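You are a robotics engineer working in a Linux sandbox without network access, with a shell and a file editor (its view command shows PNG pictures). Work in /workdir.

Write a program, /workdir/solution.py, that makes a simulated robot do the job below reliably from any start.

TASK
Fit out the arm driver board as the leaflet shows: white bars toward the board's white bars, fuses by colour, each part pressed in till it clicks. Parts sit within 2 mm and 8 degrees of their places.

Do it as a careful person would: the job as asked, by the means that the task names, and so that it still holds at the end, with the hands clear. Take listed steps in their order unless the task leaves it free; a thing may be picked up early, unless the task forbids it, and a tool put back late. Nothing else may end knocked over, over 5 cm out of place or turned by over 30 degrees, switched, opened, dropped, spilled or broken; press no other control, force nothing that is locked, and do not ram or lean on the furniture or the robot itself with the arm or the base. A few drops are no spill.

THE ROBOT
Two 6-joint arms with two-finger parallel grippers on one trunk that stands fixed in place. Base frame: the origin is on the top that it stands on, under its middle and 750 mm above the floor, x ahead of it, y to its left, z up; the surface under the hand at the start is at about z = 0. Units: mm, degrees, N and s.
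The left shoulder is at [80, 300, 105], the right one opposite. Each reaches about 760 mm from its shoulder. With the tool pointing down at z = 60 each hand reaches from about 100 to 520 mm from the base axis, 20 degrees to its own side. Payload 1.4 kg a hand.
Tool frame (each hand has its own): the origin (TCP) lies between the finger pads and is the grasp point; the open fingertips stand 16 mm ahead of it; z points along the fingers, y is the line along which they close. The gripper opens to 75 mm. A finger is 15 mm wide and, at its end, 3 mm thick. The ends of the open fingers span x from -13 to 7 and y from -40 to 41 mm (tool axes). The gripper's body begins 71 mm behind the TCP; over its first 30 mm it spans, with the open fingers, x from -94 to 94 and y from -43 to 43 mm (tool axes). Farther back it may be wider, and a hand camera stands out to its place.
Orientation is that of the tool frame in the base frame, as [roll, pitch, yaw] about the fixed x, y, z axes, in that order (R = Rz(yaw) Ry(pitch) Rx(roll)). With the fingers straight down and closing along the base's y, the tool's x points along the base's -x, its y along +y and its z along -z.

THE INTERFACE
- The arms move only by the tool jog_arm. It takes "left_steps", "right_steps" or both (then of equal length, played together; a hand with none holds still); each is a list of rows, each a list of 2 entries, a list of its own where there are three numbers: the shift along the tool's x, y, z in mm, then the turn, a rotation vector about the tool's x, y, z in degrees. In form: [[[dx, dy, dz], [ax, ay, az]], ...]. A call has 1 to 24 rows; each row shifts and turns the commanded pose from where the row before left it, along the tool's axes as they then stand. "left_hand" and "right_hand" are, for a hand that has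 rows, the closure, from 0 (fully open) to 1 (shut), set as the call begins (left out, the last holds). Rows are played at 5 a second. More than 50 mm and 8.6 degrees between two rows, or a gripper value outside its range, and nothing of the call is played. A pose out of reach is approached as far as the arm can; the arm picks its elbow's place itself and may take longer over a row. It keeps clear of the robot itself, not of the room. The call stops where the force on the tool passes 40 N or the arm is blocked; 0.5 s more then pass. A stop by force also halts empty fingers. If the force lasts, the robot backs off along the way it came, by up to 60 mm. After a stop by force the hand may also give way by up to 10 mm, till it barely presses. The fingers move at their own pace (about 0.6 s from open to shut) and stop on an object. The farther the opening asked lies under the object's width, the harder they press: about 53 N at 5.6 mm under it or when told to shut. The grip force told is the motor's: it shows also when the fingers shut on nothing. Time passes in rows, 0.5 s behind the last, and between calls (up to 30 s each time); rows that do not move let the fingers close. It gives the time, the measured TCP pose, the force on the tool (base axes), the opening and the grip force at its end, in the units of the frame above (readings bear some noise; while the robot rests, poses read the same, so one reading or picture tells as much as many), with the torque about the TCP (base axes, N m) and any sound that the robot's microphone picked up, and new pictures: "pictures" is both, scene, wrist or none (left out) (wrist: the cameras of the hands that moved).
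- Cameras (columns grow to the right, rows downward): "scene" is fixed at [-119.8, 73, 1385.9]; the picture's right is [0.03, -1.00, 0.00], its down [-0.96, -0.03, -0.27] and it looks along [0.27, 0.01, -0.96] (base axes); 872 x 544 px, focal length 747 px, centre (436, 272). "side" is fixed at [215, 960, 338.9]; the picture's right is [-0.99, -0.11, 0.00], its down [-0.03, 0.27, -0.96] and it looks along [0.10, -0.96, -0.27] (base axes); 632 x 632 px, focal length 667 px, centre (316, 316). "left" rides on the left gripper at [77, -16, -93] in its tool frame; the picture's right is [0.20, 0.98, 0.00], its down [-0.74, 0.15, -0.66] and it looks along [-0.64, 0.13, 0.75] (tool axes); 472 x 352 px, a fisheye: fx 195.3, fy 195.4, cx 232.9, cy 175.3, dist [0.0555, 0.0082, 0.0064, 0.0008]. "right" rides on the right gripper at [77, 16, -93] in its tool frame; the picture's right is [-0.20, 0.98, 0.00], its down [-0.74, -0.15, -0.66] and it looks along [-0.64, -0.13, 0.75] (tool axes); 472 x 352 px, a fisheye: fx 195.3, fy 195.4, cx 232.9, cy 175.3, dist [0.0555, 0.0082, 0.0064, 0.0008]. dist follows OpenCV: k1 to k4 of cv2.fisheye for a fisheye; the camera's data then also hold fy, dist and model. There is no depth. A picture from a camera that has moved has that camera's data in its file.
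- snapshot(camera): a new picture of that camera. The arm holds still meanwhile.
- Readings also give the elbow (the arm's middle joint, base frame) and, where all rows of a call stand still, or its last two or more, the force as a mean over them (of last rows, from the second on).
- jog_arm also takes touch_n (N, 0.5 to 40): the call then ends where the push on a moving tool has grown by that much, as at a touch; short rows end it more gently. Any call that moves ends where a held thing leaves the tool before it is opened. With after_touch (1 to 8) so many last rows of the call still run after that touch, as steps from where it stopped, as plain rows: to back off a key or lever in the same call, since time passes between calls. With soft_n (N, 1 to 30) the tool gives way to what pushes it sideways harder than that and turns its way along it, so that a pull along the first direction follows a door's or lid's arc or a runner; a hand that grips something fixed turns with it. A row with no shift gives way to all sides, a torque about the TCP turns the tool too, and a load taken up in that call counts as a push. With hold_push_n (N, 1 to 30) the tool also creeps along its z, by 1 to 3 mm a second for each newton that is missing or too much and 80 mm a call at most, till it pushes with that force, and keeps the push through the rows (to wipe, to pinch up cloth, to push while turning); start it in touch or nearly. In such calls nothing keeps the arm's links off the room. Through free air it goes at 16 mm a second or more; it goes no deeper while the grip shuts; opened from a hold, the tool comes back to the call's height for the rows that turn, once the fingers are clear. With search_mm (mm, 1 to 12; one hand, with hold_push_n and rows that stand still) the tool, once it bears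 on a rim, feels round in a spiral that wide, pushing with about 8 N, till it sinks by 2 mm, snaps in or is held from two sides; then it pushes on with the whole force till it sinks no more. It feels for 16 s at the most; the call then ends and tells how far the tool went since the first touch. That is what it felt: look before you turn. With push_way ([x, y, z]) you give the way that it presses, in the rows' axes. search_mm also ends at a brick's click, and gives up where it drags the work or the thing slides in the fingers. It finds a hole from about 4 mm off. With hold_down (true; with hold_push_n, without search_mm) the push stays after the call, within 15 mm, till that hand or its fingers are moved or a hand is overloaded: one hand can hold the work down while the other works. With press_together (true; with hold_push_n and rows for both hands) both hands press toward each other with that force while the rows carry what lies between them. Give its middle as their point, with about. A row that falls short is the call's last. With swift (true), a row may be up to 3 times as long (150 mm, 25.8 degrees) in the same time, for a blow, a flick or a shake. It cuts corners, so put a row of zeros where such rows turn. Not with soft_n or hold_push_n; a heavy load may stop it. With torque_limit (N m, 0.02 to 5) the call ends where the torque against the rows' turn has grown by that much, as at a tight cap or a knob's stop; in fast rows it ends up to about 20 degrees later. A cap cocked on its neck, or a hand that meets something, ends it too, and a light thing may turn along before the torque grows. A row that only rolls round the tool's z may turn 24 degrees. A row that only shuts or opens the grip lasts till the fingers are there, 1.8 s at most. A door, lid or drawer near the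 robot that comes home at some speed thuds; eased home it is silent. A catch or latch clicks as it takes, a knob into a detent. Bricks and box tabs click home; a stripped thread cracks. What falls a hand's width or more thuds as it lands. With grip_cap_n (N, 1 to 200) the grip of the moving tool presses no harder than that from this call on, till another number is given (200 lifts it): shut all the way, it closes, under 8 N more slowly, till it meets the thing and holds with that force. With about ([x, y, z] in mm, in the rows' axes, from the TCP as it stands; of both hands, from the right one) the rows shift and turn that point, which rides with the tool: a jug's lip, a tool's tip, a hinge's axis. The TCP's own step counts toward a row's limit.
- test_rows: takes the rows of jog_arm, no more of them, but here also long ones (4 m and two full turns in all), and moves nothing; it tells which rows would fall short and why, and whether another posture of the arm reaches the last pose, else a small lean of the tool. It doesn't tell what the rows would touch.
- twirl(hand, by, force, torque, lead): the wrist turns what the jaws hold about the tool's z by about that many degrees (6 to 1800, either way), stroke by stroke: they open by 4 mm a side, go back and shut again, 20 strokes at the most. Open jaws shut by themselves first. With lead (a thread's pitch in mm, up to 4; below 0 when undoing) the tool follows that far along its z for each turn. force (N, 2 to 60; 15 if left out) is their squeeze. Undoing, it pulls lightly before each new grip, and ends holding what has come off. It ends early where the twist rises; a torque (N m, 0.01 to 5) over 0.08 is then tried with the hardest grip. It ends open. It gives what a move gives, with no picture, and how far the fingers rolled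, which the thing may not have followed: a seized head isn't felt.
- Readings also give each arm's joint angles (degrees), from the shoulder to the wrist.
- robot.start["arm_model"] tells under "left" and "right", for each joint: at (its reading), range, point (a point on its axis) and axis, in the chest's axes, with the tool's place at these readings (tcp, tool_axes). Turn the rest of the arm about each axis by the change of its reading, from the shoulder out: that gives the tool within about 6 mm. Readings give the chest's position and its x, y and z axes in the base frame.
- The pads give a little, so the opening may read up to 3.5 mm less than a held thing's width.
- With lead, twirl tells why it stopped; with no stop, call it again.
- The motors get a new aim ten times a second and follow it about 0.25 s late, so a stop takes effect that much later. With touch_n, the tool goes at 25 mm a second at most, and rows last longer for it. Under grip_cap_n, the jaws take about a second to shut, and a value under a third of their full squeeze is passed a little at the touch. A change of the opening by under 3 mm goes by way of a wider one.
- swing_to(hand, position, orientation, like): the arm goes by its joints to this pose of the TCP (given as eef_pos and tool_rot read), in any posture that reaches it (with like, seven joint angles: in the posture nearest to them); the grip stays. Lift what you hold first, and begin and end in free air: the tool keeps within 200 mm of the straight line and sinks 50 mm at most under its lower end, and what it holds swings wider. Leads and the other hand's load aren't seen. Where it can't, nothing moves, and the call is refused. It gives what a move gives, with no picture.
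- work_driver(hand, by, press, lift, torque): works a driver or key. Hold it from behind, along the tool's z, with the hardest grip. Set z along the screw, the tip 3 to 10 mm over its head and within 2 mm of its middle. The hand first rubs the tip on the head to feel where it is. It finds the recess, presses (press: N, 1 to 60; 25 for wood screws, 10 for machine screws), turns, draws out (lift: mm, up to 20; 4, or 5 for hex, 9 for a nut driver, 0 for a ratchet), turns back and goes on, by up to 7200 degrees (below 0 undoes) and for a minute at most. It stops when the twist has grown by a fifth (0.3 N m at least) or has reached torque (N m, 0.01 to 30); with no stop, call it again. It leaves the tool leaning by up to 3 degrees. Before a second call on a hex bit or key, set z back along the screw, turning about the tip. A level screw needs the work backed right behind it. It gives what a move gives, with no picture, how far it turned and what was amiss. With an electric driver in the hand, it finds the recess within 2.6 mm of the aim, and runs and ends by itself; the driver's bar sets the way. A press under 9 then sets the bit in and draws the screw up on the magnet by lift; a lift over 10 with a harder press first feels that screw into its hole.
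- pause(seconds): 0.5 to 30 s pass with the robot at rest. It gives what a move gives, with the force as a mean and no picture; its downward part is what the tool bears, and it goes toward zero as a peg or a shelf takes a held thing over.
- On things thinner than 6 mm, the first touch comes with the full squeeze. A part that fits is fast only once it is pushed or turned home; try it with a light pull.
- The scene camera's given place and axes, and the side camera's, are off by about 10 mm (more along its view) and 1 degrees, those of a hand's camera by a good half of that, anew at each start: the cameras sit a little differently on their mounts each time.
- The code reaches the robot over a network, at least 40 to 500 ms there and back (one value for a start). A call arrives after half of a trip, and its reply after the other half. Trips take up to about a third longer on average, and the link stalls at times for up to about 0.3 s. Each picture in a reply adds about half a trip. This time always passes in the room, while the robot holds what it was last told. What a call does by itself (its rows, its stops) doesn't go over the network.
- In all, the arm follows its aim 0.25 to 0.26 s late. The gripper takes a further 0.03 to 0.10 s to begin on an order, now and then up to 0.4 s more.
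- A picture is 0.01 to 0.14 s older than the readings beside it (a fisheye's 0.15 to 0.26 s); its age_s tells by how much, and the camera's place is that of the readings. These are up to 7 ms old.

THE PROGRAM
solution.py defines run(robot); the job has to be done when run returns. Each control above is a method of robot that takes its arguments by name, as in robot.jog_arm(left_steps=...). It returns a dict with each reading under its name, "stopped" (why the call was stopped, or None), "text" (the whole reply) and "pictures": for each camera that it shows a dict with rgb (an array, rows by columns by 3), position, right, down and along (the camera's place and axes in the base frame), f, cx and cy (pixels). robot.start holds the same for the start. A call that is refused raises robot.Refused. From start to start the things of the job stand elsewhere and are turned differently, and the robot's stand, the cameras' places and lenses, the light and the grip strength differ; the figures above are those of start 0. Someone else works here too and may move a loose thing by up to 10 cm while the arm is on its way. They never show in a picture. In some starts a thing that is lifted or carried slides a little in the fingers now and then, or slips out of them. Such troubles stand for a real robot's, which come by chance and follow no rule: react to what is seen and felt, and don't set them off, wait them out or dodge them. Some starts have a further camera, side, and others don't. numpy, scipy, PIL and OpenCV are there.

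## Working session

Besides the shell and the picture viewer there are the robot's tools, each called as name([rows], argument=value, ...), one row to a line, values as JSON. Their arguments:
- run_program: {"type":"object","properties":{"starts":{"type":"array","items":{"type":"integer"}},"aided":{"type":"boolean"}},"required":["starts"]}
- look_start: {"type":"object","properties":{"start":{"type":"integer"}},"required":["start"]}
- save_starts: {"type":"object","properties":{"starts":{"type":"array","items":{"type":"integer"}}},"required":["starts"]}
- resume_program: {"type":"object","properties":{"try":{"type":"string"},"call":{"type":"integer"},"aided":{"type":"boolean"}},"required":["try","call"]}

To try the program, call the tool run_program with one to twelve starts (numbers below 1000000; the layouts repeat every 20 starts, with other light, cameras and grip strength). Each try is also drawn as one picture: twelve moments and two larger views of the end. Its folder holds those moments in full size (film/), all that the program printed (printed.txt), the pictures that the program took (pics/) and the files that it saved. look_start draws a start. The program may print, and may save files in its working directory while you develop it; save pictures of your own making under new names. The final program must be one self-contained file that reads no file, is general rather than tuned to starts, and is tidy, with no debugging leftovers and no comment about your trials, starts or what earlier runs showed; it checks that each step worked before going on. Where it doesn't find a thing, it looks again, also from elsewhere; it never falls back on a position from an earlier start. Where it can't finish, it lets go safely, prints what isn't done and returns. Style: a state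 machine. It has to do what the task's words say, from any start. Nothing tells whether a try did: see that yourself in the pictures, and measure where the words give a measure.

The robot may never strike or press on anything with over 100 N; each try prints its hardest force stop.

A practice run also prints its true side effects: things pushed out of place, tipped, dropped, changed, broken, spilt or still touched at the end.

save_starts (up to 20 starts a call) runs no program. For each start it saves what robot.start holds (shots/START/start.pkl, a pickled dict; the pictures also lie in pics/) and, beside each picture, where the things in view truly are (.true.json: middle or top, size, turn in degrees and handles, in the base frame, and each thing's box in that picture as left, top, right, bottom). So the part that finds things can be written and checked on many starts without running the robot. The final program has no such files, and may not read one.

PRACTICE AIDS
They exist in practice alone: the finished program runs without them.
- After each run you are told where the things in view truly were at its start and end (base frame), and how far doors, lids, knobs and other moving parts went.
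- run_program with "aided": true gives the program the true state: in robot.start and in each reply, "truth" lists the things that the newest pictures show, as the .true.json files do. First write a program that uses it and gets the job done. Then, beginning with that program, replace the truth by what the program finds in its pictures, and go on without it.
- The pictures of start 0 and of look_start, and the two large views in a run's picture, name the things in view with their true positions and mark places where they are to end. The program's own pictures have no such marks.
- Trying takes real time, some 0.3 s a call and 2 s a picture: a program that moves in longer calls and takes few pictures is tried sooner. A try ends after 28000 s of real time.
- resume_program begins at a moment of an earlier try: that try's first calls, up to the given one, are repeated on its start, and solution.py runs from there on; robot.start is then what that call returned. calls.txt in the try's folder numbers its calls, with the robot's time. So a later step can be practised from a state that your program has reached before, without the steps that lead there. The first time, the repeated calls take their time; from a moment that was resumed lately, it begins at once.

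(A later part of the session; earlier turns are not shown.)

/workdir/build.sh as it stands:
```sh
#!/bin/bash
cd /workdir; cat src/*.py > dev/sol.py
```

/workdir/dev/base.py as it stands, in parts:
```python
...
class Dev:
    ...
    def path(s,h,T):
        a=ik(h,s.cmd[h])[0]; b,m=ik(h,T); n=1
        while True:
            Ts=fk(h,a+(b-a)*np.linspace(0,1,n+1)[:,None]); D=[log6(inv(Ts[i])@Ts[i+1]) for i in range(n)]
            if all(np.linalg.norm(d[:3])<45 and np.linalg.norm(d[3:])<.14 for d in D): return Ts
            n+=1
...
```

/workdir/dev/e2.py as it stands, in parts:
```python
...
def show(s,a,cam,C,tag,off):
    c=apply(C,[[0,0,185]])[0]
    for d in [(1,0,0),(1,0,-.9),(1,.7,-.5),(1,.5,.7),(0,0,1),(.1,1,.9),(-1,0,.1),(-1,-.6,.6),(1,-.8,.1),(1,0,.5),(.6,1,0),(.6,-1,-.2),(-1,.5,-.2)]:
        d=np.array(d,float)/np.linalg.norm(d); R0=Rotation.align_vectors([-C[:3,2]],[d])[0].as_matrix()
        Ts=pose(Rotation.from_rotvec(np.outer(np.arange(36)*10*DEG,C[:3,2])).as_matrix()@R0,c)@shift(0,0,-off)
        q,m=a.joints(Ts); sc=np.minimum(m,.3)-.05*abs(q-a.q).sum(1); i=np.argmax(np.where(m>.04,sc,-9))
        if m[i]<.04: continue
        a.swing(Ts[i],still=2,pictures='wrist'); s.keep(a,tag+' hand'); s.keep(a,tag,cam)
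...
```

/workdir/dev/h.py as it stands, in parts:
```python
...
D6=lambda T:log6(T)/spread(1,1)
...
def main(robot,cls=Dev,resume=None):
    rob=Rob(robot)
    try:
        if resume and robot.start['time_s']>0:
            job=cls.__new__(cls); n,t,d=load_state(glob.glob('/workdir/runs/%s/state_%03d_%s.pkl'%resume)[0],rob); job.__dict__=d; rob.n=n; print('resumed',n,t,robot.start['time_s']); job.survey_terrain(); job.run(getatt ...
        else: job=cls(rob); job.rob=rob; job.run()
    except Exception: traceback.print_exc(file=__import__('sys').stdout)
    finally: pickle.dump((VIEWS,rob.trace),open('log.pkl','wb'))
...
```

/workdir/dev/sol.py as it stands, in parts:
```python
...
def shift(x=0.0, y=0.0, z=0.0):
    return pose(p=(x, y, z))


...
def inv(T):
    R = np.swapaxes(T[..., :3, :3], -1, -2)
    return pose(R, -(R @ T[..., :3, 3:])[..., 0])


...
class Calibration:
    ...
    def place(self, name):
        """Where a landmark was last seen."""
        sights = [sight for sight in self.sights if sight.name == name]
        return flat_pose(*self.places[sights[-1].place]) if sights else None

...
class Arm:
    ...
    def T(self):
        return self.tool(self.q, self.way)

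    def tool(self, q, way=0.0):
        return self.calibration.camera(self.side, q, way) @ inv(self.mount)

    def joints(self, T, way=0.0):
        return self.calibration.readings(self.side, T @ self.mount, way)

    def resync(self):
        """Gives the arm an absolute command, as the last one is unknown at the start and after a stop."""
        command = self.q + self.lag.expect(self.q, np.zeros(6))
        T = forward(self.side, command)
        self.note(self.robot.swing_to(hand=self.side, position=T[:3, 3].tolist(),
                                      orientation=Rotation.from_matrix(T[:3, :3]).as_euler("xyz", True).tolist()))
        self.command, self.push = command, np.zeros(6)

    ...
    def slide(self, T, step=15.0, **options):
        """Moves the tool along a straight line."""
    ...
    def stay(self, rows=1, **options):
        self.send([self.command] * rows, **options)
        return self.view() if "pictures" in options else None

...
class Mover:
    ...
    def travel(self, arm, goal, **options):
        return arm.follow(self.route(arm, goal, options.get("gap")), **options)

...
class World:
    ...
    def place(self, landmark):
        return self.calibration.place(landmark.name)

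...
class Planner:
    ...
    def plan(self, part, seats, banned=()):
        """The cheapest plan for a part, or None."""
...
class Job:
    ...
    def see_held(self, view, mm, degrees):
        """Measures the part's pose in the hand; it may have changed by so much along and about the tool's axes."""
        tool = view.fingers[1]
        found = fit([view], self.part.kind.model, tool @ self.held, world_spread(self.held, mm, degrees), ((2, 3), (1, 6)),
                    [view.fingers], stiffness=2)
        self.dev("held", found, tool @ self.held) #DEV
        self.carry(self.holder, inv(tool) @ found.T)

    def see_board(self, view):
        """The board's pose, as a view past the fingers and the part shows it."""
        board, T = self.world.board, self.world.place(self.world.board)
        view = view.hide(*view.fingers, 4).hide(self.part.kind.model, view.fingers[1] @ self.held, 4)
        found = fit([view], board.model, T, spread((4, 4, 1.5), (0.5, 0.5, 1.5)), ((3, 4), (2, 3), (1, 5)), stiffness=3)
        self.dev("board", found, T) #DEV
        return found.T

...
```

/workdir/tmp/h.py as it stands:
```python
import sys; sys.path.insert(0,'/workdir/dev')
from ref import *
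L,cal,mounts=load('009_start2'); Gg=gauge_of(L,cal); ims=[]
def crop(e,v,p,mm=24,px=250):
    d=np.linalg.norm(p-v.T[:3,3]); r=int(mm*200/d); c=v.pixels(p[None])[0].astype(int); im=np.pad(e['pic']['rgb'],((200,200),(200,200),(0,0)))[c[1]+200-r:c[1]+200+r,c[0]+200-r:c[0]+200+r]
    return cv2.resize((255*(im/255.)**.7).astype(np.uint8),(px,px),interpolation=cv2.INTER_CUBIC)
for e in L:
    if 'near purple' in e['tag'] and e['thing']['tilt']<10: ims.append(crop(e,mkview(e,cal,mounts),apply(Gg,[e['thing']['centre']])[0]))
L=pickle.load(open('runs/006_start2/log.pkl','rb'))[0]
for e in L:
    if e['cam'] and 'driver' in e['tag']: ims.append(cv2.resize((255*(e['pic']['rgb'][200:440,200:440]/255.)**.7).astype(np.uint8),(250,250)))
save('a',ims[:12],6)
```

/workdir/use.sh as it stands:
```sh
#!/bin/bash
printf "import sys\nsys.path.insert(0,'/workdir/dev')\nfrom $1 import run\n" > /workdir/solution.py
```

```bash
cd /workdir; cat src/j_job.py dev/h.py dev/x1.py dev/viz.py
```

```text
# -------------------------------------------------------------------- the job

class Job:
    """The state machine.  Each state is a method that returns the next state, or None at the end."""

    def __init__(self, robot):
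        self.calibration = Calibration({side: given_mount(robot.start, side) for side in SIDES})
        self.world, self.mover = World(self.calibration), Mover(robot, self.calibration)
        self.planner, self.arms = Planner(self.mover, self.world), self.mover.arms
        self.part = self.plan = self.holder = self.held = None
        self.seats, self.parked, self.banned = [], set(), []

    def run(self, state=None):
        state = state or self.start
        while state:
            state = state()

    # ---- helpers

    def note(self, text):
        print(text)

    def survey_terrain(self):
        self.mover.terrain = self.world.terrain(self.part)

    def park(self, arm):
        if arm.side not in self.parked:
            out = 1 if arm.side == "left" else -1
            self.mover.travel(arm, arm.joints(tool_pose((250, 480 * out, 170), 45 * out * DEG, -20 * DEG))[0])
            self.parked.add(arm.side)

    def use(self, arm):
        """Gets the other arm out of the way."""
        self.park(self.mover.other(arm))
        self.parked.discard(arm.side)

    def cover(self, arm, points, count):
        """Takes pictures that together show the points well."""
        self.use(arm)
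        seen, views = np.zeros(len(points)), []
        for _ in range(count):
            q, cameras = self.mover.vantages(arm, points, (200, 380), 5000)
            gain = (np.exp(-2 * seen) * (1 - np.exp(-2 * self.mover.sharpness(arm, cameras, points) ** 2))).sum(1)
            views.append(self.mover.look_from_best(arm, q, gain / gain.max(), 10))
            seen += self.mover.sharpness(arm, views[-1].T, points) ** 2
            self.world.register(views[-1])
        return views

    def study_board(self, arm, views, count):
        """Looks at the board from postures unlike those so far, for the calibration."""
        self.use(arm)
        for _ in range(count):
            points = apply(self.world.place(self.world.board), grid((-80, 81), (-60, 61), 40, 15).reshape(-1, 3))
            q, cameras = self.mover.vantages(arm, points.mean(0)[None], (150, 330))
            novelty = np.linalg.norm(q[:, None] - [view.q for view in views if view.side == arm.side], axis=2).min(1)
            sharpness = np.minimum(self.mover.sharpness(arm, cameras, points), 0.9).mean(1)
            views.append(self.mover.look_from_best(arm, q, sharpness + 0.4 * np.minimum(novelty, 1.2)))
            self.world.register(views[-1])

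    def look_closely(self, arm, point, radius, earlier=()):
        """Takes a steep, near picture of what lies around a point, from another side than the earlier ones."""
        self.use(arm)
        q, cameras = self.mover.vantages(arm, point[None], (90, 230), 6000)
        eyes = cameras[:, :3, 3]
        distance = np.linalg.norm(eyes - point, axis=1)
        ways = (eyes - point) / distance[:, None]
        ring = point + radius * sphere(12) * (1, 1, 0.4)
        shown = (self.mover.sharpness(arm, cameras, ring) > 0).mean(1) + self.mover.terrain.in_sight(point, eyes)
        scores = 2 * shown + np.minimum(130 / distance, 1) + 2 * np.minimum(ways[:, 2], 0.75 if earlier else 0.92)
        for view in earlier:
            way = (view.T[:3, 3] - point) / np.linalg.norm(view.T[:3, 3] - point)
            scores += np.minimum(np.linalg.norm(ways - way, axis=1), 0.7)
        view = self.mover.look_from_best(arm, q, scores, 12)
        self.world.register(view)
        return view

    def carry(self, arm, held):
        """Notes which arm has the part, and the part's pose in its tool's frame."""
        for each in self.arms:
            each.load = apply(held, self.part.kind.corners) if each is arm else np.zeros((0, 3))
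        self.holder, self.held = arm, held

    # ---- states

    def start(self):
        self.survey_terrain()
        for arm in self.arms:
            arm.resync()
        return self.survey

    def survey(self):
        """Finds the board, the trays, the leaflet and the parts, and calibrates the arms by them."""
        world, views = self.world, []
        for arm, out in zip(self.arms, (1, -1)):
            points = grid((90, 600), (-40, 640), 35, 10).reshape(-1, 3) * (1, out, 1)
            views += self.cover(arm, points[np.linalg.norm(points - ARM_FOOT[arm.side], axis=1) > 70], 7)
            if not arm.measured:
                arm.find_fingers(views[-7:])
                arm.note_lens()
        if any(world.place(landmark) is None for landmark in (world.board, *world.trays)):
            return self.survey
        world.refresh(views)
        leaflet = find_leaflet([view.hide(*view.fingers, 8) for view in views])
        world.leaflet = world.leaflet if leaflet is None else leaflet
        self.survey_terrain()
        for arm in self.arms[::-1]:
            self.study_board(arm, views, 3)
        world.refresh(views)
        world.spot_parts([view.hide(*view.fingers, 8) for view in views], (70, 620), np.add(world.sides(), (-80, 80)))
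        return self.choose

    def choose(self):
        """Takes the next part in the leaflet's order."""
        free = [seat for seat in self.world.seats if not seat.taken]
        if not free:
            return None
        self.seats = [seat for seat in free if seat.kind is free[0].kind]
        parts = [part for part in self.world.parts if part.kind is free[0].kind]
        self.part, self.banned = max(parts, key=lambda part: part.score), []
        return self.locate

    def locate(self):
        """Measures the part and its neighbours from near."""
        world, part = self.world, self.part
        self.mover.terrain = world.terrain()
        arm = min(self.arms, key=lambda arm: np.linalg.norm(part.middle - ARM_FOOT[arm.side]) + 100 * (arm.side in self.parked))
        views = []
        for _ in range(2):
            views.append(self.look_closely(arm, part.middle, part.kind.radius + 8, views))
        world.refresh(views)
        views = [view.hide(*view.fingers, 4) for view in views]
        if not world.measure(part, views, self.mover.terrain):
            return None
        for neighbour in world.near(part.middle, 110):
            if neighbour is not part:
                world.measure(neighbour, views, self.mover.terrain)
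        return self.decide

    def decide(self):
        self.survey_terrain()
        self.plan = self.planner.plan(self.part, self.seats[:1], self.banned)
        return self.pick if self.plan else None

    def pick(self):
        part, hold = self.part, self.plan.pick
        arm, kind = hold.arm, part.kind
        self.use(arm)
        self.mover.terrain = self.world.terrain()
        view = self.mover.travel(arm, arm.joints(part.T @ hold.grasp.T @ BACK)[0], gap=hold.gap, still=3, pictures="wrist")
        found = fit([view], kind.model, part.T, world_spread(part.T, (2.5, 2.5, 0.4), (1, 1, 2.5)), ((2, 3), (1, 6)),
                    self.world.scenery(part) + [view.fingers], stiffness=2)
        self.dev("hover", found, part.T) #DEV
        part.T = found.T
        target = part.T @ hold.grasp.T
        arm.slide(target @ shift(z=-16))
        self.dev("pre", arm.T, target @ shift(z=-16)) #DEV
        arm.slide(target, step=5)
        self.dev("at", arm.T, target) #DEV
        arm.stay(4, gap=0)
        view = arm.stay(1, pictures="wrist")
        self.carry(arm, inv(arm.T) @ part.T)
        self.see_held(view, (1.2, 1, 0.5), (1.5, 2.5, 1.5))
        self.world.parts.remove(part)
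        self.survey_terrain()
        view = arm.slide(UP @ arm.T, still=2, pictures="wrist")
        self.see_held(view, (0.5, 0.3, 0.5), (1, 2, 1))
        return self.insert if self.plan.seat and self.plan.station is None else None

    def see_held(self, view, mm, degrees):
        """Measures the part's pose in the hand; it may have changed by so much along and about the tool's axes."""
        tool = view.fingers[1]
        found = fit([view], self.part.kind.model, tool @ self.held, world_spread(self.held, mm, degrees), ((2, 3), (1, 6)),
                    [view.fingers], stiffness=2)
        self.dev("held", found, tool @ self.held) #DEV
        self.carry(self.holder, inv(tool) @ found.T)

    def see_board(self, view):
        """The board's pose, as a view past the fingers and the part shows it."""
        board, T = self.world.board, self.world.place(self.world.board)
        view = view.hide(*view.fingers, 4).hide(self.part.kind.model, view.fingers[1] @ self.held, 4)
        found = fit([view], board.model, T, spread((4, 4, 1.5), (0.5, 0.5, 1.5)), ((3, 4), (2, 3), (1, 5)), stiffness=3)
        self.dev("board", found, T) #DEV
        return found.T

    def insert(self):
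        return None


def world_spread(T, mm, degrees):
    """The covariance, in a pose's own axes, of errors along and about the axes that the pose is given in."""
    turn = np.kron(np.eye(2), T[:3, :3])
    return turn.T @ np.diag(spread(mm, degrees) ** 2) @ turn


def run(robot):
    Job(robot).run()
"""dev harness: logging, state pickles, resume"""
from sol import *
import sol,pickle,time,glob,io,os,traceback
np.set_printoptions(precision=2,suppress=True,linewidth=170)
D6=lambda T:log6(T)/spread(1,1)
KNOWN=('stopped','text','time_s','eef_pos','tool_rot','force','torque','gap','angles','elbow','position','axes','pictures','truth','taken','arm_model')
class Rob:
    def __init__(s,robot,n=0): s.robot=robot; s.start=robot.start; s.Refused=robot.Refused; s.n=n; s.truth=robot.start.get('truth') or []; s.last=robot.start; s.trace=[]
    def __getattr__(s,name):
        def call(**k):
            r=getattr(s.robot,name)(**k); s.n+=1; s.last=r; s.truth=r.get('truth') or s.truth
            s.trace.append((s.n,name,k,{a:b for a,b in r.items() if a not in('pictures','truth')}))
            for key in r:
                if not key.endswith(KNOWN) and 'allow' not in key: print('   !',s.n,key,':',str(r[key])[:200])
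            if r.get('stopped'): print('   !',s.n,'stopped',r['stopped'])
            return r
        return call
class P(pickle.Pickler):
    def persistent_id(s,o):
        if isinstance(o,Rob): return ('robot',)
        if isinstance(o,Kind): return ('kind',o.name)
        if isinstance(o,Grasp): return ('grasp',*GI[id(o)])
        if isinstance(o,Terrain): return ('none',)
        if isinstance(o,np.ndarray) and o.ndim==3 and o.shape[2]==3 and o.shape[0]>300 and o.dtype==np.float32: return ('none',)
class U(pickle.Unpickler):
    def persistent_load(s,p): return s.rob if p[0]=='robot' else None if p[0]=='none' else KINDS[p[1]] if p[0]=='kind' else KINDS[p[1]].grasps[p[2]]
KL=leaflet_order(); KINDS={k.name:k for k in KL}; GI={id(g):(k.name,i) for k in KL for i,g in enumerate(k.grasps)}; sol.leaflet_order=lambda:KL
def load_state(f,rob=None):
    u=U(open(f,'rb')); u.rob=rob; return u.load()
VIEWS=[]
_view=Arm.view
def view(s):
    v=_view(s); r=s.robot
    if isinstance(r,Rob): VIEWS.append(dict(n=r.n,side=s.side,q=s.q,way=s.way,gap=s.gap,T=v.T,tool=v.fingers[1],truth=r.truth,pic={k:x for k,x in s.reply['pictures'][s.side].items() if k!='rgb'})); v.n=r.n
    return v
Arm.view=view
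class Dev(Job):
    def dev(s,tag,a,b=None):
        if isinstance(a,Fit):
            m=a.matches[0]; print('   %d %s d%s ag %.2f ex %.0f'%(s.rob.n,tag,D6(inv(b)@a.T),a.agreement,a.explained))
            I=m.patch.image; im=np.hstack([np.clip(I,0,1)**.8,np.clip(I-m.rest,0,1)**.8])*255; cv2.imwrite('m%03d_%s.png'%(s.rob.n,tag),im[...,::-1].astype(np.uint8))
        elif b is not None: print('   %d %s dp%s dr%s'%(s.rob.n,tag,a[:3,3]-b[:3,3],D6(inv(b)@a)[3:]))
        else: print('   %d %s'%(s.rob.n,tag),a)
    def enter(s,state):
        print('[%d %.0fs cpu %.0f] %s %s'%(s.rob.n,s.rob.last['time_s'],time.process_time(),state.__name__,s.part.kind.name if s.part else ''),flush=True)
        if state.__name__ in s.SAVE:
            s.state=state.__name__; P(open('state_%03d_%s.pkl'%(s.rob.n,s.state),'wb')).dump((s.rob.n,s.rob.last['time_s'],s.__dict__))
    SAVE=('choose','decide','insert','hand_over','set_down','press','review')
    def run(s,state=None):
        state=state or s.start
        while state: s.enter(state); state=state()
def main(robot,cls=Dev,resume=None):
    rob=Rob(robot)
    try:
        if resume and robot.start['time_s']>0:
            job=cls.__new__(cls); n,t,d=load_state(glob.glob('/workdir/runs/%s/state_%03d_%s.pkl'%resume)[0],rob); job.__dict__=d; rob.n=n; print('resumed',n,t,robot.start['time_s']); job.survey_terrain(); job.run(getattr(job,job.state))
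        else: job=cls(rob); job.rob=rob; job.run()
    except Exception: traceback.print_exc(file=__import__('sys').stdout)
    finally: pickle.dump((VIEWS,rob.trace),open('log.pkl','wb'))
def run(robot): main(robot)
from h import *
class X(Dev):
    def choose(s):
        for p in s.world.parts: print('  ',p.kind.name,p.middle,'%.0f'%p.score)
        s.seats=[x for x in s.world.seats if x.kind.name=='driver'][1:]; B=s.world.place(s.world.board)
        s.part=min([p for p in s.world.parts if p.kind.name=='driver' and p.T[2,2]>.9],key=lambda p:np.linalg.norm(p.middle-B[:3,3])); s.banned=[]
        return s.locate
def run(robot): main(robot,X)
from base import *
import cv2
def project(p,P):
    P=np.asarray(P,float)
    if 'dist' not in p: return P[...,:2]/P[...,2:]*p['f']+[p['cx'],p['cy']]
    r=np.hypot(P[...,0],P[...,1])+1e-9; t=np.arctan2(r,P[...,2]); k=p['dist']; t2=t*t
    s=t*(1+t2*(k[0]+t2*(k[1]+t2*(k[2]+t2*k[3]))))/r
    return P[...,:2]*s[...,None]*[p['f'],p['fy']]+[p['cx'],p['cy']]
def rectify(p,Tcp,ur,vr,sc,gamma=1,grid=10):
    """Tcp: plane frame in the camera; u right, v down"""
    u=np.arange(ur[0],ur[1],1/sc); v=np.arange(vr[0],vr[1],1/sc); U,V=np.meshgrid(u,v)
    px=project(p,app(Tcp,np.stack([U,V,0*U],-1))).astype(np.float32)
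    im=cv2.remap(p['rgb'],px[...,0],px[...,1],cv2.INTER_CUBIC); im=(255*(im/255.)**gamma).astype(np.uint8)
    if grid:
        o=im.copy()
        for a in range(int(np.ceil(ur[0]/grid))*grid,ur[1],grid):
            x=int((a-ur[0])*sc); cv2.line(o,(x,0),(x,9999),(255,255,0),1); cv2.putText(im,str(a),(x+1,10),0,.35,(255,255,0))
        for a in range(int(np.ceil(vr[0]/grid))*grid,vr[1],grid):
            y=int((a-vr[0])*sc); cv2.line(o,(0,y),(9999,y),(255,255,0),1); cv2.putText(im,str(a),(0,y-1),0,.35,(255,255,0))
        im=cv2.addWeighted(im,.7,o,.3,0)
    return im
def save(name,ims,cols=None):
    if not isinstance(ims,list): ims=[ims]
    cols=cols or len(ims); h=max(i.shape[0] for i in ims); w=max(i.shape[1] for i in ims)
    M=np.zeros((h*((len(ims)+cols-1)//cols),w*cols,3),np.uint8)
    for j,i in enumerate(ims): M[j//cols*h:j//cols*h+i.shape[0],j%cols*w:j%cols*w+i.shape[1]]=np.clip(i,0,255)
    cv2.imwrite('/workdir/tmp/'+name+'.png',M[...,::-1])
```

```bash
cd /workdir; ./build.sh; cat > dev/x2.py <<'E'
from h import *
class X(Dev):
    def rel(s,B=None):
        arm=s.holder; E=inv(s.B@s.plan.goal)@arm.T@s.held; return D6(E)
    def log(s,tag):
        arm=s.holder; r=arm.reply; C=arm.tool(arm.command)
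        print('  %d %s rel%s cmd-act%s F%s M%s gap %.1f'%(s.rob.n,tag,s.rel(),C[:3,3]-arm.T[:3,3],np.array(r[arm.side+'_force']),np.array(r[arm.side+'_wrist_torque']),arm.gap))
    def look(s,view):
        s.see_held(view,(.3,.2,.3),(.5,1,.5)); s.B=s.see_board(view); s.log('look')
    def insert(s):
        arm=s.holder; s.B=s.world.place(s.world.board); at=lambda h:s.B@s.plan.goal@shift(z=h)@inv(s.held)
        print(arm.side,'held',D6(inv(s.plan.put.grasp.T)),D6(s.held))
        s.look(s.mover.travel(arm,arm.joints(at(45))[0],still=2,pictures='wrist'))
        s.look(arm.slide(at(22),step=8,still=2,pictures='wrist'))
        s.look(arm.slide(at(11),step=4,still=2,pictures='wrist'))
        for h in (9,7.5,6,4.5,3,1.5,0,-1.5,-3,-4.5,-6):
            arm.slide(at(h),free=False,still=2); s.log('h%.1f'%h)
        s.look(arm.stay(1,pictures='wrist'))
        print(arm.reply['text'])
def run(robot): main(robot,X,('011_start2',39,'insert'))
E
./use.sh x2; tail -3 runs/011_start2/calls.txt
```

```text
37 170.2 s jog_arm
38 171.2 s jog_arm
39 173.2 s jog_arm
```

resume_program(try="011_start2", call=39, aided=true)

```text
start 2: the program ran to its end; ended at 198 s after 15 calls; force stops 0; side effects: hub driver1 is still touched; picture: runs/012_start2/film.png
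truly, at the start (base frame, mm): arm driver board middle [313.0, -55.0, 13.0], turned -100.0 degrees; purple driver module middle [337.0, 58.0, 12.0], turned -91.0 degrees; purple driver module middle [180.0, -68.0, 14.0], turned -137.0 degrees; purple driver module middle [311.0, 299.0, 18.0], turned -180.0 degrees; purple driver module middle [260.0, 193.0, 19.0], turned 169.0 degrees; black processor module middle [476.0, 144.0, 12.0], turned -119.0 degrees; blue display module middle [422.0, 348.0, 13.0], turned -17.0 degrees; orange relay middle [480.0, -14.0, 17.0], turned 120.0 degrees; green terminal plug middle [444.0, -206.0, 16.0], turned -13.0 degrees; orange relay middle [191.0, -355.0, 17.0], turned 115.0 degrees; green terminal plug middle [326.0, -397.0, 16.0], turned -90.0 degrees; red fuse middle [235.0, -342.0, 6.0], turned 83.0 degrees; blue fuse middle [217.0, -427.0, 11.0], turned 90.0 degrees; yellow fuse middle [185.0, -250.0, 2.0], turned 38.0 degrees; fuses and relays tray middle [360.0, -325.0, 21.0], turned -90.0 degrees; modules tray middle [360.0, 225.0, 21.0], turned -90.0 degrees
truly, at the end (base frame, mm): arm driver board middle [313.0, -55.0, 13.0], turned -100.0 degrees; purple driver module middle [337.0, 58.0, 12.0], turned -91.0 degrees; purple driver module middle [357.0, -41.0, 35.0], turned -100.0 degrees; purple driver module middle [311.0, 299.0, 18.0], turned -180.0 degrees; purple driver module middle [260.0, 193.0, 19.0], turned 169.0 degrees; black processor module middle [476.0, 144.0, 12.0], turned -119.0 degrees; blue display module middle [422.0, 348.0, 13.0], turned -17.0 degrees; orange relay middle [480.0, -14.0, 17.0], turned 120.0 degrees; green terminal plug middle [444.0, -206.0, 16.0], turned -13.0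 degrees; orange relay middle [191.0, -355.0, 17.0], turned 115.0 degrees; green terminal plug middle [326.0, -397.0, 16.0], turned -90.0 degrees; red fuse middle [235.0, -342.0, 6.0], turned 83.0 degrees; blue fuse middle [217.0, -427.0, 11.0], turned 90.0 degrees; yellow fuse middle [185.0, -250.0, 2.0], turned 38.0 degrees; blue t-shirt middle [311.0, 522.0, 28.0], its own corners (two of the hem, then the upper outer ends) [[252.0, 470.0, 2.0], [290.0, 558.0, 1.0], [369.0, 458.0, 1.0], [327.0, 475.0, 37.0]], the middle of its top edge [335.0, 485.0, 29.0], 22% lying open; driver board leaflet middle [621.0, -54.0, 133.0], turned -89.0 degrees
0.03] gap 15.7
  43 h9.0 rel[-0.09 -1.12  6.56 -0.43 -0.44  0.07] cmd-act[ 3.98 -4.48  7.1 ] F[7.5 4.7 1.9] M[ 0.    0.06 -0.05] gap 15.7
  44 h7.5 rel[ 0.05 -1.13  6.41 -0.28 -0.23  0.26] cmd-act[ 1.91 -0.94  6.72] F[5.5 5.6 2.1] M[-0.09 -0.03 -0.02] gap 15.7
  45 h6.0 rel[ 0.22 -0.96  6.29 -0.01 -0.06  0.27] cmd-act[ 4.39 -2.44  4.35] F[6.2 5.3 2. ] M[-0.01  0.05  0.09] gap 15.7
  46 h4.5 rel[-0.24 -0.78  6.01 -0.2   0.04 -0.01] cmd-act[  0.12  -0.85 -13.47] F[1.3 1.4 5. ] M[-0.09 -0.05  0.08] gap 15.7
  47 h3.0 rel[ 0.28 -0.76  5.54 -0.19  0.02 -0.07] cmd-act[  2.03  -5.23 -15.47] F[2.4 2.2 6.2] M[-0.06  0.   -0.07] gap 15.7
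  48 h1.5 rel[ 0.3  -0.61  5.37 -0.14  0.05  0.11] cmd-act[ -1.85  -0.86 -16.85] F[2.6 1.5 6.7] M[-0.04  0.06 -0.06] gap 15.7
  49 h0.0 rel[ 0.42 -0.64  5.31 -0.14  0.04  0.25] cmd-act[ -1.63   0.76 -18.34] F[5.9 1.4 9.6] M[-0.02  0.09  0.12] gap 15.7
  50 h-1.5 rel[ 0.42 -0.73  5.07 -0.07  0.1   0.15] cmd-act[ -1.54   0.74 -19.61] F[ 6.7  2.5 10.3] M[-0.03  0.07  0.09] gap 15.7
  51 h-3.0 rel[ 0.42 -0.73  4.88 -0.07  0.1   0.15] cmd-act[ -1.59   0.71 -20.91] F[ 6.1  1.1 10.2] M[-0.02  0.05  0.09] gap 15.7
  52 h-4.5 rel[ 0.33 -0.74  4.67 -0.07  0.1   0.05] cmd-act[ -1.64   0.6  -22.2 ] F[ 7.3  2.5 11.9] M[-0.06  0.09  0.04] gap 15.7
  53 h-6.0 rel[ 0.26 -0.66  4.62 -0.06  0.11  0.05] cmd-act[ -1.77   0.5  -23.65] F[ 5.3  1.1 11.3] M[-0.08  0.07  0.09] gap 15.7
   54 held d[-0.05 -0.12  0.19 -0.12  0.07 -0.06] ag 0.89 ex 925
   54 board d[ 0.33 -0.51 -0.9  -0.19 -0.27  0.18] ag 0.68 ex 8771
  54 look rel[-0.08 -0.18  6.06 -0.13  0.45 -0.05] cmd-act[ -1.87   0.51 -23.56] F[ 4.9  1.9 10.1] M[-0.09  0.09  0.09] gap 15.7
time_s: 197.6
left_eef_pos: [253.5, 483.0, 171.6]
left_tool_rot: [178.4, 22.2, -139.1]
left_force: [1.9, 0.0, 0.2]
left_mean force: [1.28, 1.36, 0.64]
left_wrist_torque: [0.09, -0.01, -0.05]
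left_finger_gap: 74.9
left_gripper_force: 0.0
left_joint angles: [-42.6, -11.3, 0.0, 104.4, 64.7, 90.9, -1.6]
left_elbow: [37.1, 277.9, 364.1]
right_eef_pos: [361.7, -45.0, 56.4]
right_tool_rot: [-179.1, -6.8, 167.7]
right_force: [4.9, 1.9, 10.1]
right_mean force: [4.6, 1.38, 10.59]
right_wrist_torque: [-0.09, 0.09, 0.09]
right_finger_gap: 15.7
right_gripper_force: 57.6
right_joint angles: [33.8, 41.1, 0.0, 65.8, 78.5, 85.8, 45.9]
right_elbow: [221.0, -191.9, 303.9]
right joints allow a turn about the tool's z of: [70.0, -170.0]
chest position: [0.1, 0.1, 105.0]
chest axes: [[1.0, 0.0, 0.0001], [0.0, 1.0, 0.0], [-0.0001, 0.0, 1.0]]
```

```bash
cd /workdir; head -16 runs/012_start2/printed.txt; ls runs/012_start2 runs/012_start2/pics; cat > tmp/show.py <<'E'
import sys,glob,cv2,numpy as np
sys.path.insert(0,'/workdir/dev')
# usage: show.py scale cols files...
sc=float(sys.argv[1]); cols=int(sys.argv[2]); ims=[]
for g in sys.argv[3:]:
    crop=None
    if '@' in g: g,c=g.split('@'); crop=list(map(int,c.split(',')))
    for f in sorted(glob.glob(g)):
        im=cv2.imread(f)
        if crop: im=im[crop[1]:crop[3],crop[0]:crop[2]]
        im=cv2.resize(im,None,fx=sc,fy=sc,interpolation=cv2.INTER_CUBIC if sc>1 else cv2.INTER_AREA); cv2.putText(im,f.split('/')[-1][:-4],(2,10),0,.4,(0,255,255)); ims.append(im)
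h=max(i.shape[0] for i in ims); w=max(i.shape[1] for i in ims)
M=np.zeros((h*((len(ims)+cols-1)//cols),w*cols,3),np.uint8)
for j,i in enumerate(ims): M[j//cols*h:j//cols*h+i.shape[0],j%cols*w:j%cols*w+i.shape[1]]=i
cv2.imwrite('/workdir/tmp/s.png',M); print(M.shape)
E
python3 tmp/show.py 2.5 2 'runs/012_start2/pics/*right.png@100,60,380,260'
```

```text
resumed 39 173.2 173.2
[39 173s cpu 1] insert driver
right held [   2.3    -0.     32.    127.28 -127.28   -0.  ] [   0.32    0.14   32.95 -124.8   125.85   -5.74]
   40 held d[ 0.02  0.06  0.21  0.65 -0.46 -0.39] ag 0.90 ex 1016
   40 board d[ 0.63 -0.75  1.16 -0.46 -0.3   0.15] ag 0.72 ex 9126
  40 look rel[-5.49  6.4  44.04  2.87  0.91 -0.83] cmd-act[ 0.72 -0.12 -2.26] F[-8.1 -5.1 -3.2] M[ 0.01 -0.08 -0.08] gap 16.1
   41 held d[-0.05 -0.22  0.6   0.06 -0.17 -0.16] ag 0.90 ex 932
   41 board d[ 0.01 -0.9  -0.07 -0.24 -0.4  -0.28] ag 0.71 ex 8891
  41 look rel[-0.98 -2.39 20.34 -0.5  -0.05  0.68] cmd-act[ 1.98 -2.55 -9.01] F[-2.9 -0.7  0.5] M[-0.09 -0.04 -0.03] gap 16.1
   42 held d[-0.04 -0.2   0.16 -0.41  0.03  0.04] ag 0.89 ex 948
   42 board d[-0.   -0.    0.33 -0.14 -0.1   0.14] ag 0.70 ex 8945
  42 look rel[-1.57  0.02 11.75 -0.3  -0.25  0.  ] cmd-act[ 3.39 -3.76  5.53] F[5.9 4.5 1.6] M[-0.03  0.06  0.03] gap 15.7
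  43 h9.0 rel[-0.09 -1.12  6.56 -0.43 -0.44  0.07] cmd-act[ 3.98 -4.48  7.1 ] F[7.5 4.7 1.9] M[ 0.    0.06 -0.05] gap 15.7
  44 h7.5 rel[ 0.05 -1.13  6.41 -0.28 -0.23  0.26] cmd-act[ 1.91 -0.94  6.72] F[5.5 5.6 2.1] M[-0.09 -0.03 -0.02] gap 15.7
  45 h6.0 rel[ 0.22 -0.96  6.29 -0.01 -0.06  0.27] cmd-act[ 4.39 -2.44  4.35] F[6.2 5.3 2. ] M[-0.01  0.05  0.09] gap 15.7
  46 h4.5 rel[-0.24 -0.78  6.01 -0.2   0.04 -0.01] cmd-act[  0.12  -0.85 -13.47] F[1.3 1.4 5. ] M[-0.09 -0.05  0.08] gap 15.7
runs/012_start2:
calls.txt
film
film.png
log.pkl
m040_board.png
m040_held.png
m041_board.png
m041_held.png
m042_board.png
m042_held.png
m054_board.png
m054_held.png
pics
printed.txt
solution.py
state_039_insert.pkl

runs/012_start2/pics:
058_right.json
058_right.png
059_right.json
059_right.png
060_right.json
060_right.png
061_right.json
061_right.png
075_right.json
075_right.png
(1500, 1400, 3)
```

View /workdir/tmp/s.png

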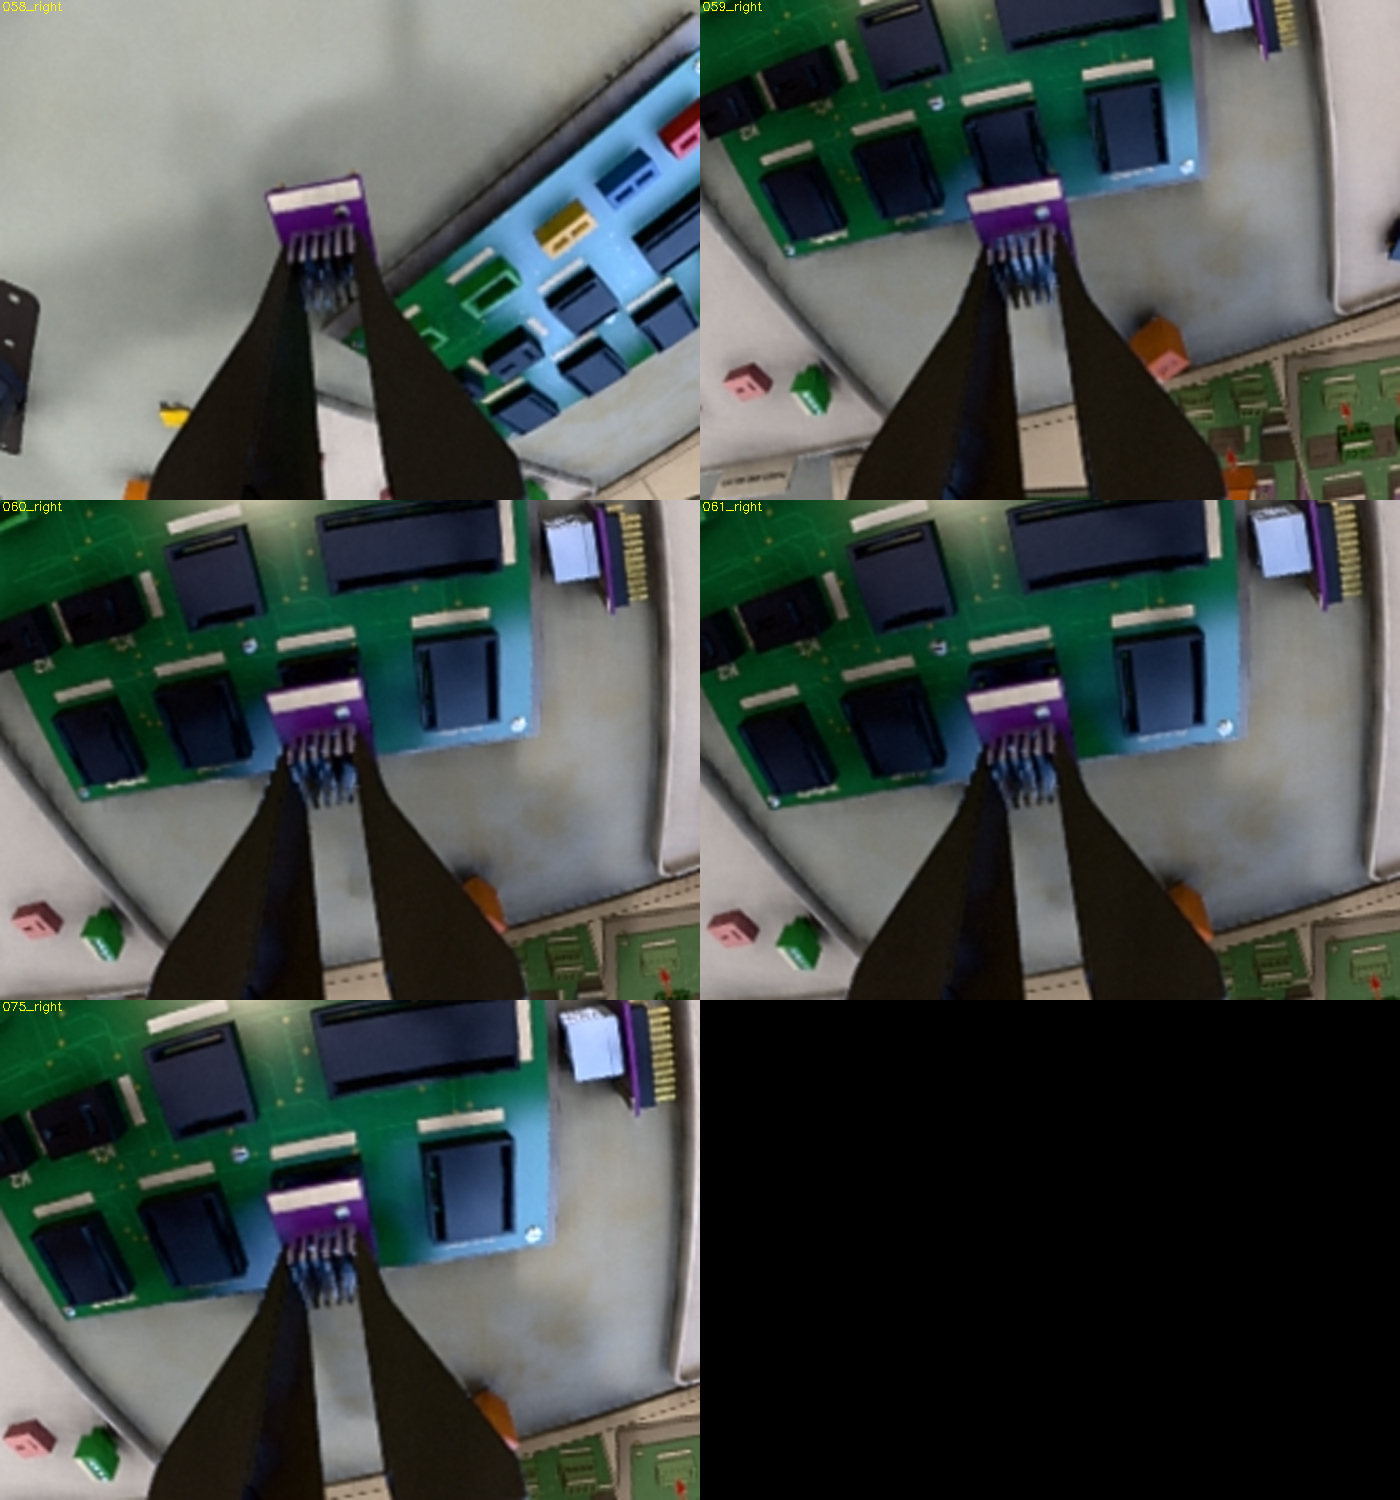

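```bash
cd /workdir; python3 - <<'E'
s=open('dev/x2.py').read()
a=s.index("        for h in (9,7.5"); b=s.index("def run")
s=s[:a]+'''        arm.slide(at(6),free=False,still=2); s.log('h6')
        way=(arm.T[:3,:3].T@-s.B[:3,2]).tolist()
        for n in (8,12,16,20,25,30):
            arm.stay(10,hold_push_n=n,push_way=way); s.log('push %d'%n); print([l for l in arm.reply['text'].split('\\n') if not l.startswith(('left','right_','chest'))],arm.reply['right_mean force'])
        s.look(arm.stay(1,pictures='wrist'))
'''+s[b:]
open('dev/x2.py','w').write(s)
E
```

```text
(no output)
```

resume_program(try="011_start2", call=39)

```text
start 2: the program ran to its end; ended at 200 s after 11 calls; force stops 0; side effects: hub driver1 is still touched; picture: runs/013_start2/film.png
truly, at the start (base frame, mm): arm driver board middle [313.0, -55.0, 13.0], turned -100.0 degrees; purple driver module middle [337.0, 58.0, 12.0], turned -91.0 degrees; purple driver module middle [180.0, -68.0, 14.0], turned -137.0 degrees; purple driver module middle [311.0, 299.0, 18.0], turned -180.0 degrees; purple driver module middle [260.0, 193.0, 19.0], turned 169.0 degrees; black processor module middle [476.0, 144.0, 12.0], turned -119.0 degrees; blue display module middle [422.0, 348.0, 13.0], turned -17.0 degrees; orange relay middle [480.0, -14.0, 17.0], turned 120.0 degrees; green terminal plug middle [444.0, -206.0, 16.0], turned -13.0 degrees; orange relay middle [191.0, -355.0, 17.0], turned 115.0 degrees; green terminal plug middle [326.0, -397.0, 16.0], turned -90.0 degrees; red fuse middle [235.0, -342.0, 6.0], turned 83.0 degrees; blue fuse middle [217.0, -427.0, 11.0], turned 90.0 degrees; yellow fuse middle [185.0, -250.0, 2.0], turned 38.0 degrees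; fuses and relays tray middle [360.0, -325.0, 21.0], turned -90.0 degrees; modules tray middle [360.0, 225.0, 21.0], turned -90.0 degrees
truly, at the end (base frame, mm): arm driver board middle [313.0, -55.0, 13.0], turned -100.0 degrees; purple driver module middle [337.0, 58.0, 12.0], turned -91.0 degrees; purple driver module middle [357.0, -41.0, 32.0], turned -99.0 degrees; purple driver module middle [311.0, 299.0, 18.0], turned -180.0 degrees; purple driver module middle [260.0, 193.0, 19.0], turned 169.0 degrees; black processor module middle [476.0, 144.0, 12.0], turned -119.0 degrees; blue display module middle [422.0, 348.0, 13.0], turned -17.0 degrees; orange relay middle [480.0, -14.0, 17.0], turned 120.0 degrees; green terminal plug middle [444.0, -206.0, 16.0], turned -13.0 degrees; orange relay middle [191.0, -355.0, 17.0], turned 115.0 degrees; green terminal plug middle [326.0, -397.0, 16.0], turned -90.0 degrees; red fuse middle [235.0, -342.0, 6.0], turned 83.0 degrees; blue fuse middle [217.0, -427.0, 11.0], turned 90.0 degrees; yellow fuse middle [185.0, -250.0, 2.0], turned 38.0 degrees; blue t-shirt middle [311.0, 522.0, 28.0], its own corners (two of the hem, then the upper outer ends) [[252.0, 470.0, 2.0], [290.0, 558.0, 1.0], [369.0, 458.0, 1.0], [327.0, 475.0, 37.0]], the middle of its top edge [335.0, 485.0, 29.0], 22% lying open; driver board leaflet middle [621.0, -54.0, 133.0], turned -89.0 degrees
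.74  1.17 -0.45 -0.3   0.15] ag 0.72 ex 9054
  40 look rel[-5.5   6.41 43.9   2.62  1.01 -1.08] cmd-act[ 0.72 -0.12 -2.26] F[-8.1 -5.1 -3.2] M[ 0.01 -0.08 -0.08] gap 15.7
   41 held d[ 0.02 -0.18  0.38 -0.1  -0.22 -0.15] ag 0.89 ex 969
   41 board d[-0.24 -0.79 -0.12 -0.31 -0.38 -0.19] ag 0.70 ex 8672
  41 look rel[-1.62 -1.7  22.31 -0.52  0.13  0.71] cmd-act[  1.1   -3.3  -11.09] F[-0.1  1.2  2. ] M[-0.1  -0.01 -0.04] gap 15.7
   42 held d[-0.06 -0.37  0.35 -0.64  0.03  0.13] ag 0.89 ex 924
   42 board d[-0.12 -0.05 -0.1  -0.15 -0.11  0.09] ag 0.69 ex 8611
  42 look rel[-0.49 -1.27  8.94 -0.87 -0.45 -0.19] cmd-act[ 3.82 -3.3   6.78] F[6.3 4.7 1.4] M[-0.03  0.06  0.03] gap 15.7
  43 h6 rel[-0.05 -0.9   6.83 -0.25 -0.06 -0.1 ] cmd-act[ 4.13 -4.08  5.57] F[6.3 3.3 1.5] M[ 0.03  0.01 -0.06] gap 15.7
  44 push 8 rel[-0.13 -0.93  5.93  0.77  0.97  0.2 ] cmd-act[ 4.81 -3.7   6.41] F[5.5 2.9 8.7] M[-0.07  0.07 -0.06] gap 15.7
['time_s: 185.1', "right joints allow a turn about the tool's z of: [70.0, -170.0]"] [5.68, 4.06, 6.04]
   ! 45 heard : snap
  45 push 12 rel[-0.23  0.    1.43  1.08  1.64  0.25] cmd-act[ 4.11 -3.3  10.91] F[ 4.1  3.1 10.8] M[-0.17 -0.02 -0.04] gap 15.7
['time_s: 187.9', "right joints allow a turn about the tool's z of: [70.0, -170.0]", 'heard: snap'] [4.84, 3.24, 10.54]
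  46 push 16 rel[-0.25 -0.18  0.85  1.6   2.22  0.21] cmd-act[ 4.63 -3.07 11.48] F[ 3.   1.5 15.2] M[-0.27 -0.12 -0.02] gap 15.7
['time_s: 190.7', "right joints allow a turn about the tool's z of: [70.0, -170.0]"] [3.98, 2.29, 14.6]
  47 push 20 rel[-0.31 -0.24  0.41  1.81  2.6   0.19] cmd-act[ 4.83 -2.94 11.91] F[ 2.4  1.1 20.8] M[-0.34 -0.15 -0.01] gap 15.7
['time_s: 193.5', "right joints allow a turn about the tool's z of: [70.0, -170.0]"] [2.81, 1.34, 18.93]
  48 push 25 rel[-1.11 -1.33 -0.31  2.02  3.19  0.36] cmd-act[ 5.95 -3.6  12.64] F[ 1.8 -0.3 25.3] M[-0.37 -0.22  0.  ] gap 15.7
['time_s: 196.3', "right joints allow a turn about the tool's z of: [70.0, -170.0]"] [1.95, 0.22, 23.34]
  49 push 30 rel[-0.26 -2.73 -2.1   1.73  3.4   0.34] cmd-act[ 7.32 -2.82 14.44] F[ 1.7 -0.9 30.3] M[-0.49 -0.26 -0.03] gap 15.7
['time_s: 199.1', "right joints allow a turn about the tool's z of: [70.0, -170.0]"] [0.71, -0.89, 27.7]
   50 held d[ 0.15 -0.06 -0.05 -0.44 -0.31  0.23] ag 0.90 ex 932
   50 board d[ 0.14 -3.58 -3.65 -0.6  -0.75 -0.08] ag 0.67 ex 8151
  50 look rel[-0.42  0.47  1.98  1.65  3.83  0.75] cmd-act[ 7.32 -2.91 14.45] F[-0.1 -1.3 30. ] M[-0.42 -0.28 -0.05] gap 15.7
```

```bash
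cd /workdir; python3 - <<'E'
s=open('dev/x2.py').read()
a=s.index("        s.look(arm.slide(at(11)"); b=s.index("def run")
s=s[:a]+'''        way=(arm.T[:3,:3].T@-s.B[:3,2]).tolist(); T=lambda x,y,h:s.B@s.plan.goal@shift(x,y,h)@inv(s.held)
        for x,y in ((3.,0),(0,3.),(2,-2)):
            arm.slide(T(x,y,22),step=8); s.look(arm.slide(T(x,y,10),step=4,still=2,pictures='wrist'))
            arm.stay(12,hold_push_n=14,push_way=way); s.log('push'); s.look(arm.stay(1,pictures='wrist'))
            if 'heard' in arm.reply: break
            if y<0: break
            arm.command=arm.q; arm.resync()
        arm.stay(3,hold_push_n=18,push_way=way,search_mm=4); s.log('search')
        s.look(arm.stay(1,pictures='wrist')); print([t for t in s.rob.truth if 'driver' in str(t)][:3])
        arm.stay(3,gap=24); s.log('open'); arm.resync(); arm.slide(UP@arm.T); arm.stay(1,pictures='both')
'''+s[b:]
s=s.replace("s.see_held(view,(.3,.2,.3),(.5,1,.5)); s.B=s.see_board(view); s.log('look')","d=s.dev; s.dev=lambda *a:0; s.see_held(view,(.3,.2,.3),(.5,1,.5)); s.B=s.see_board(view); s.log('look'); s.dev=d")
open('dev/x2.py','w').write(s)
E
```

```text
(no output)
```

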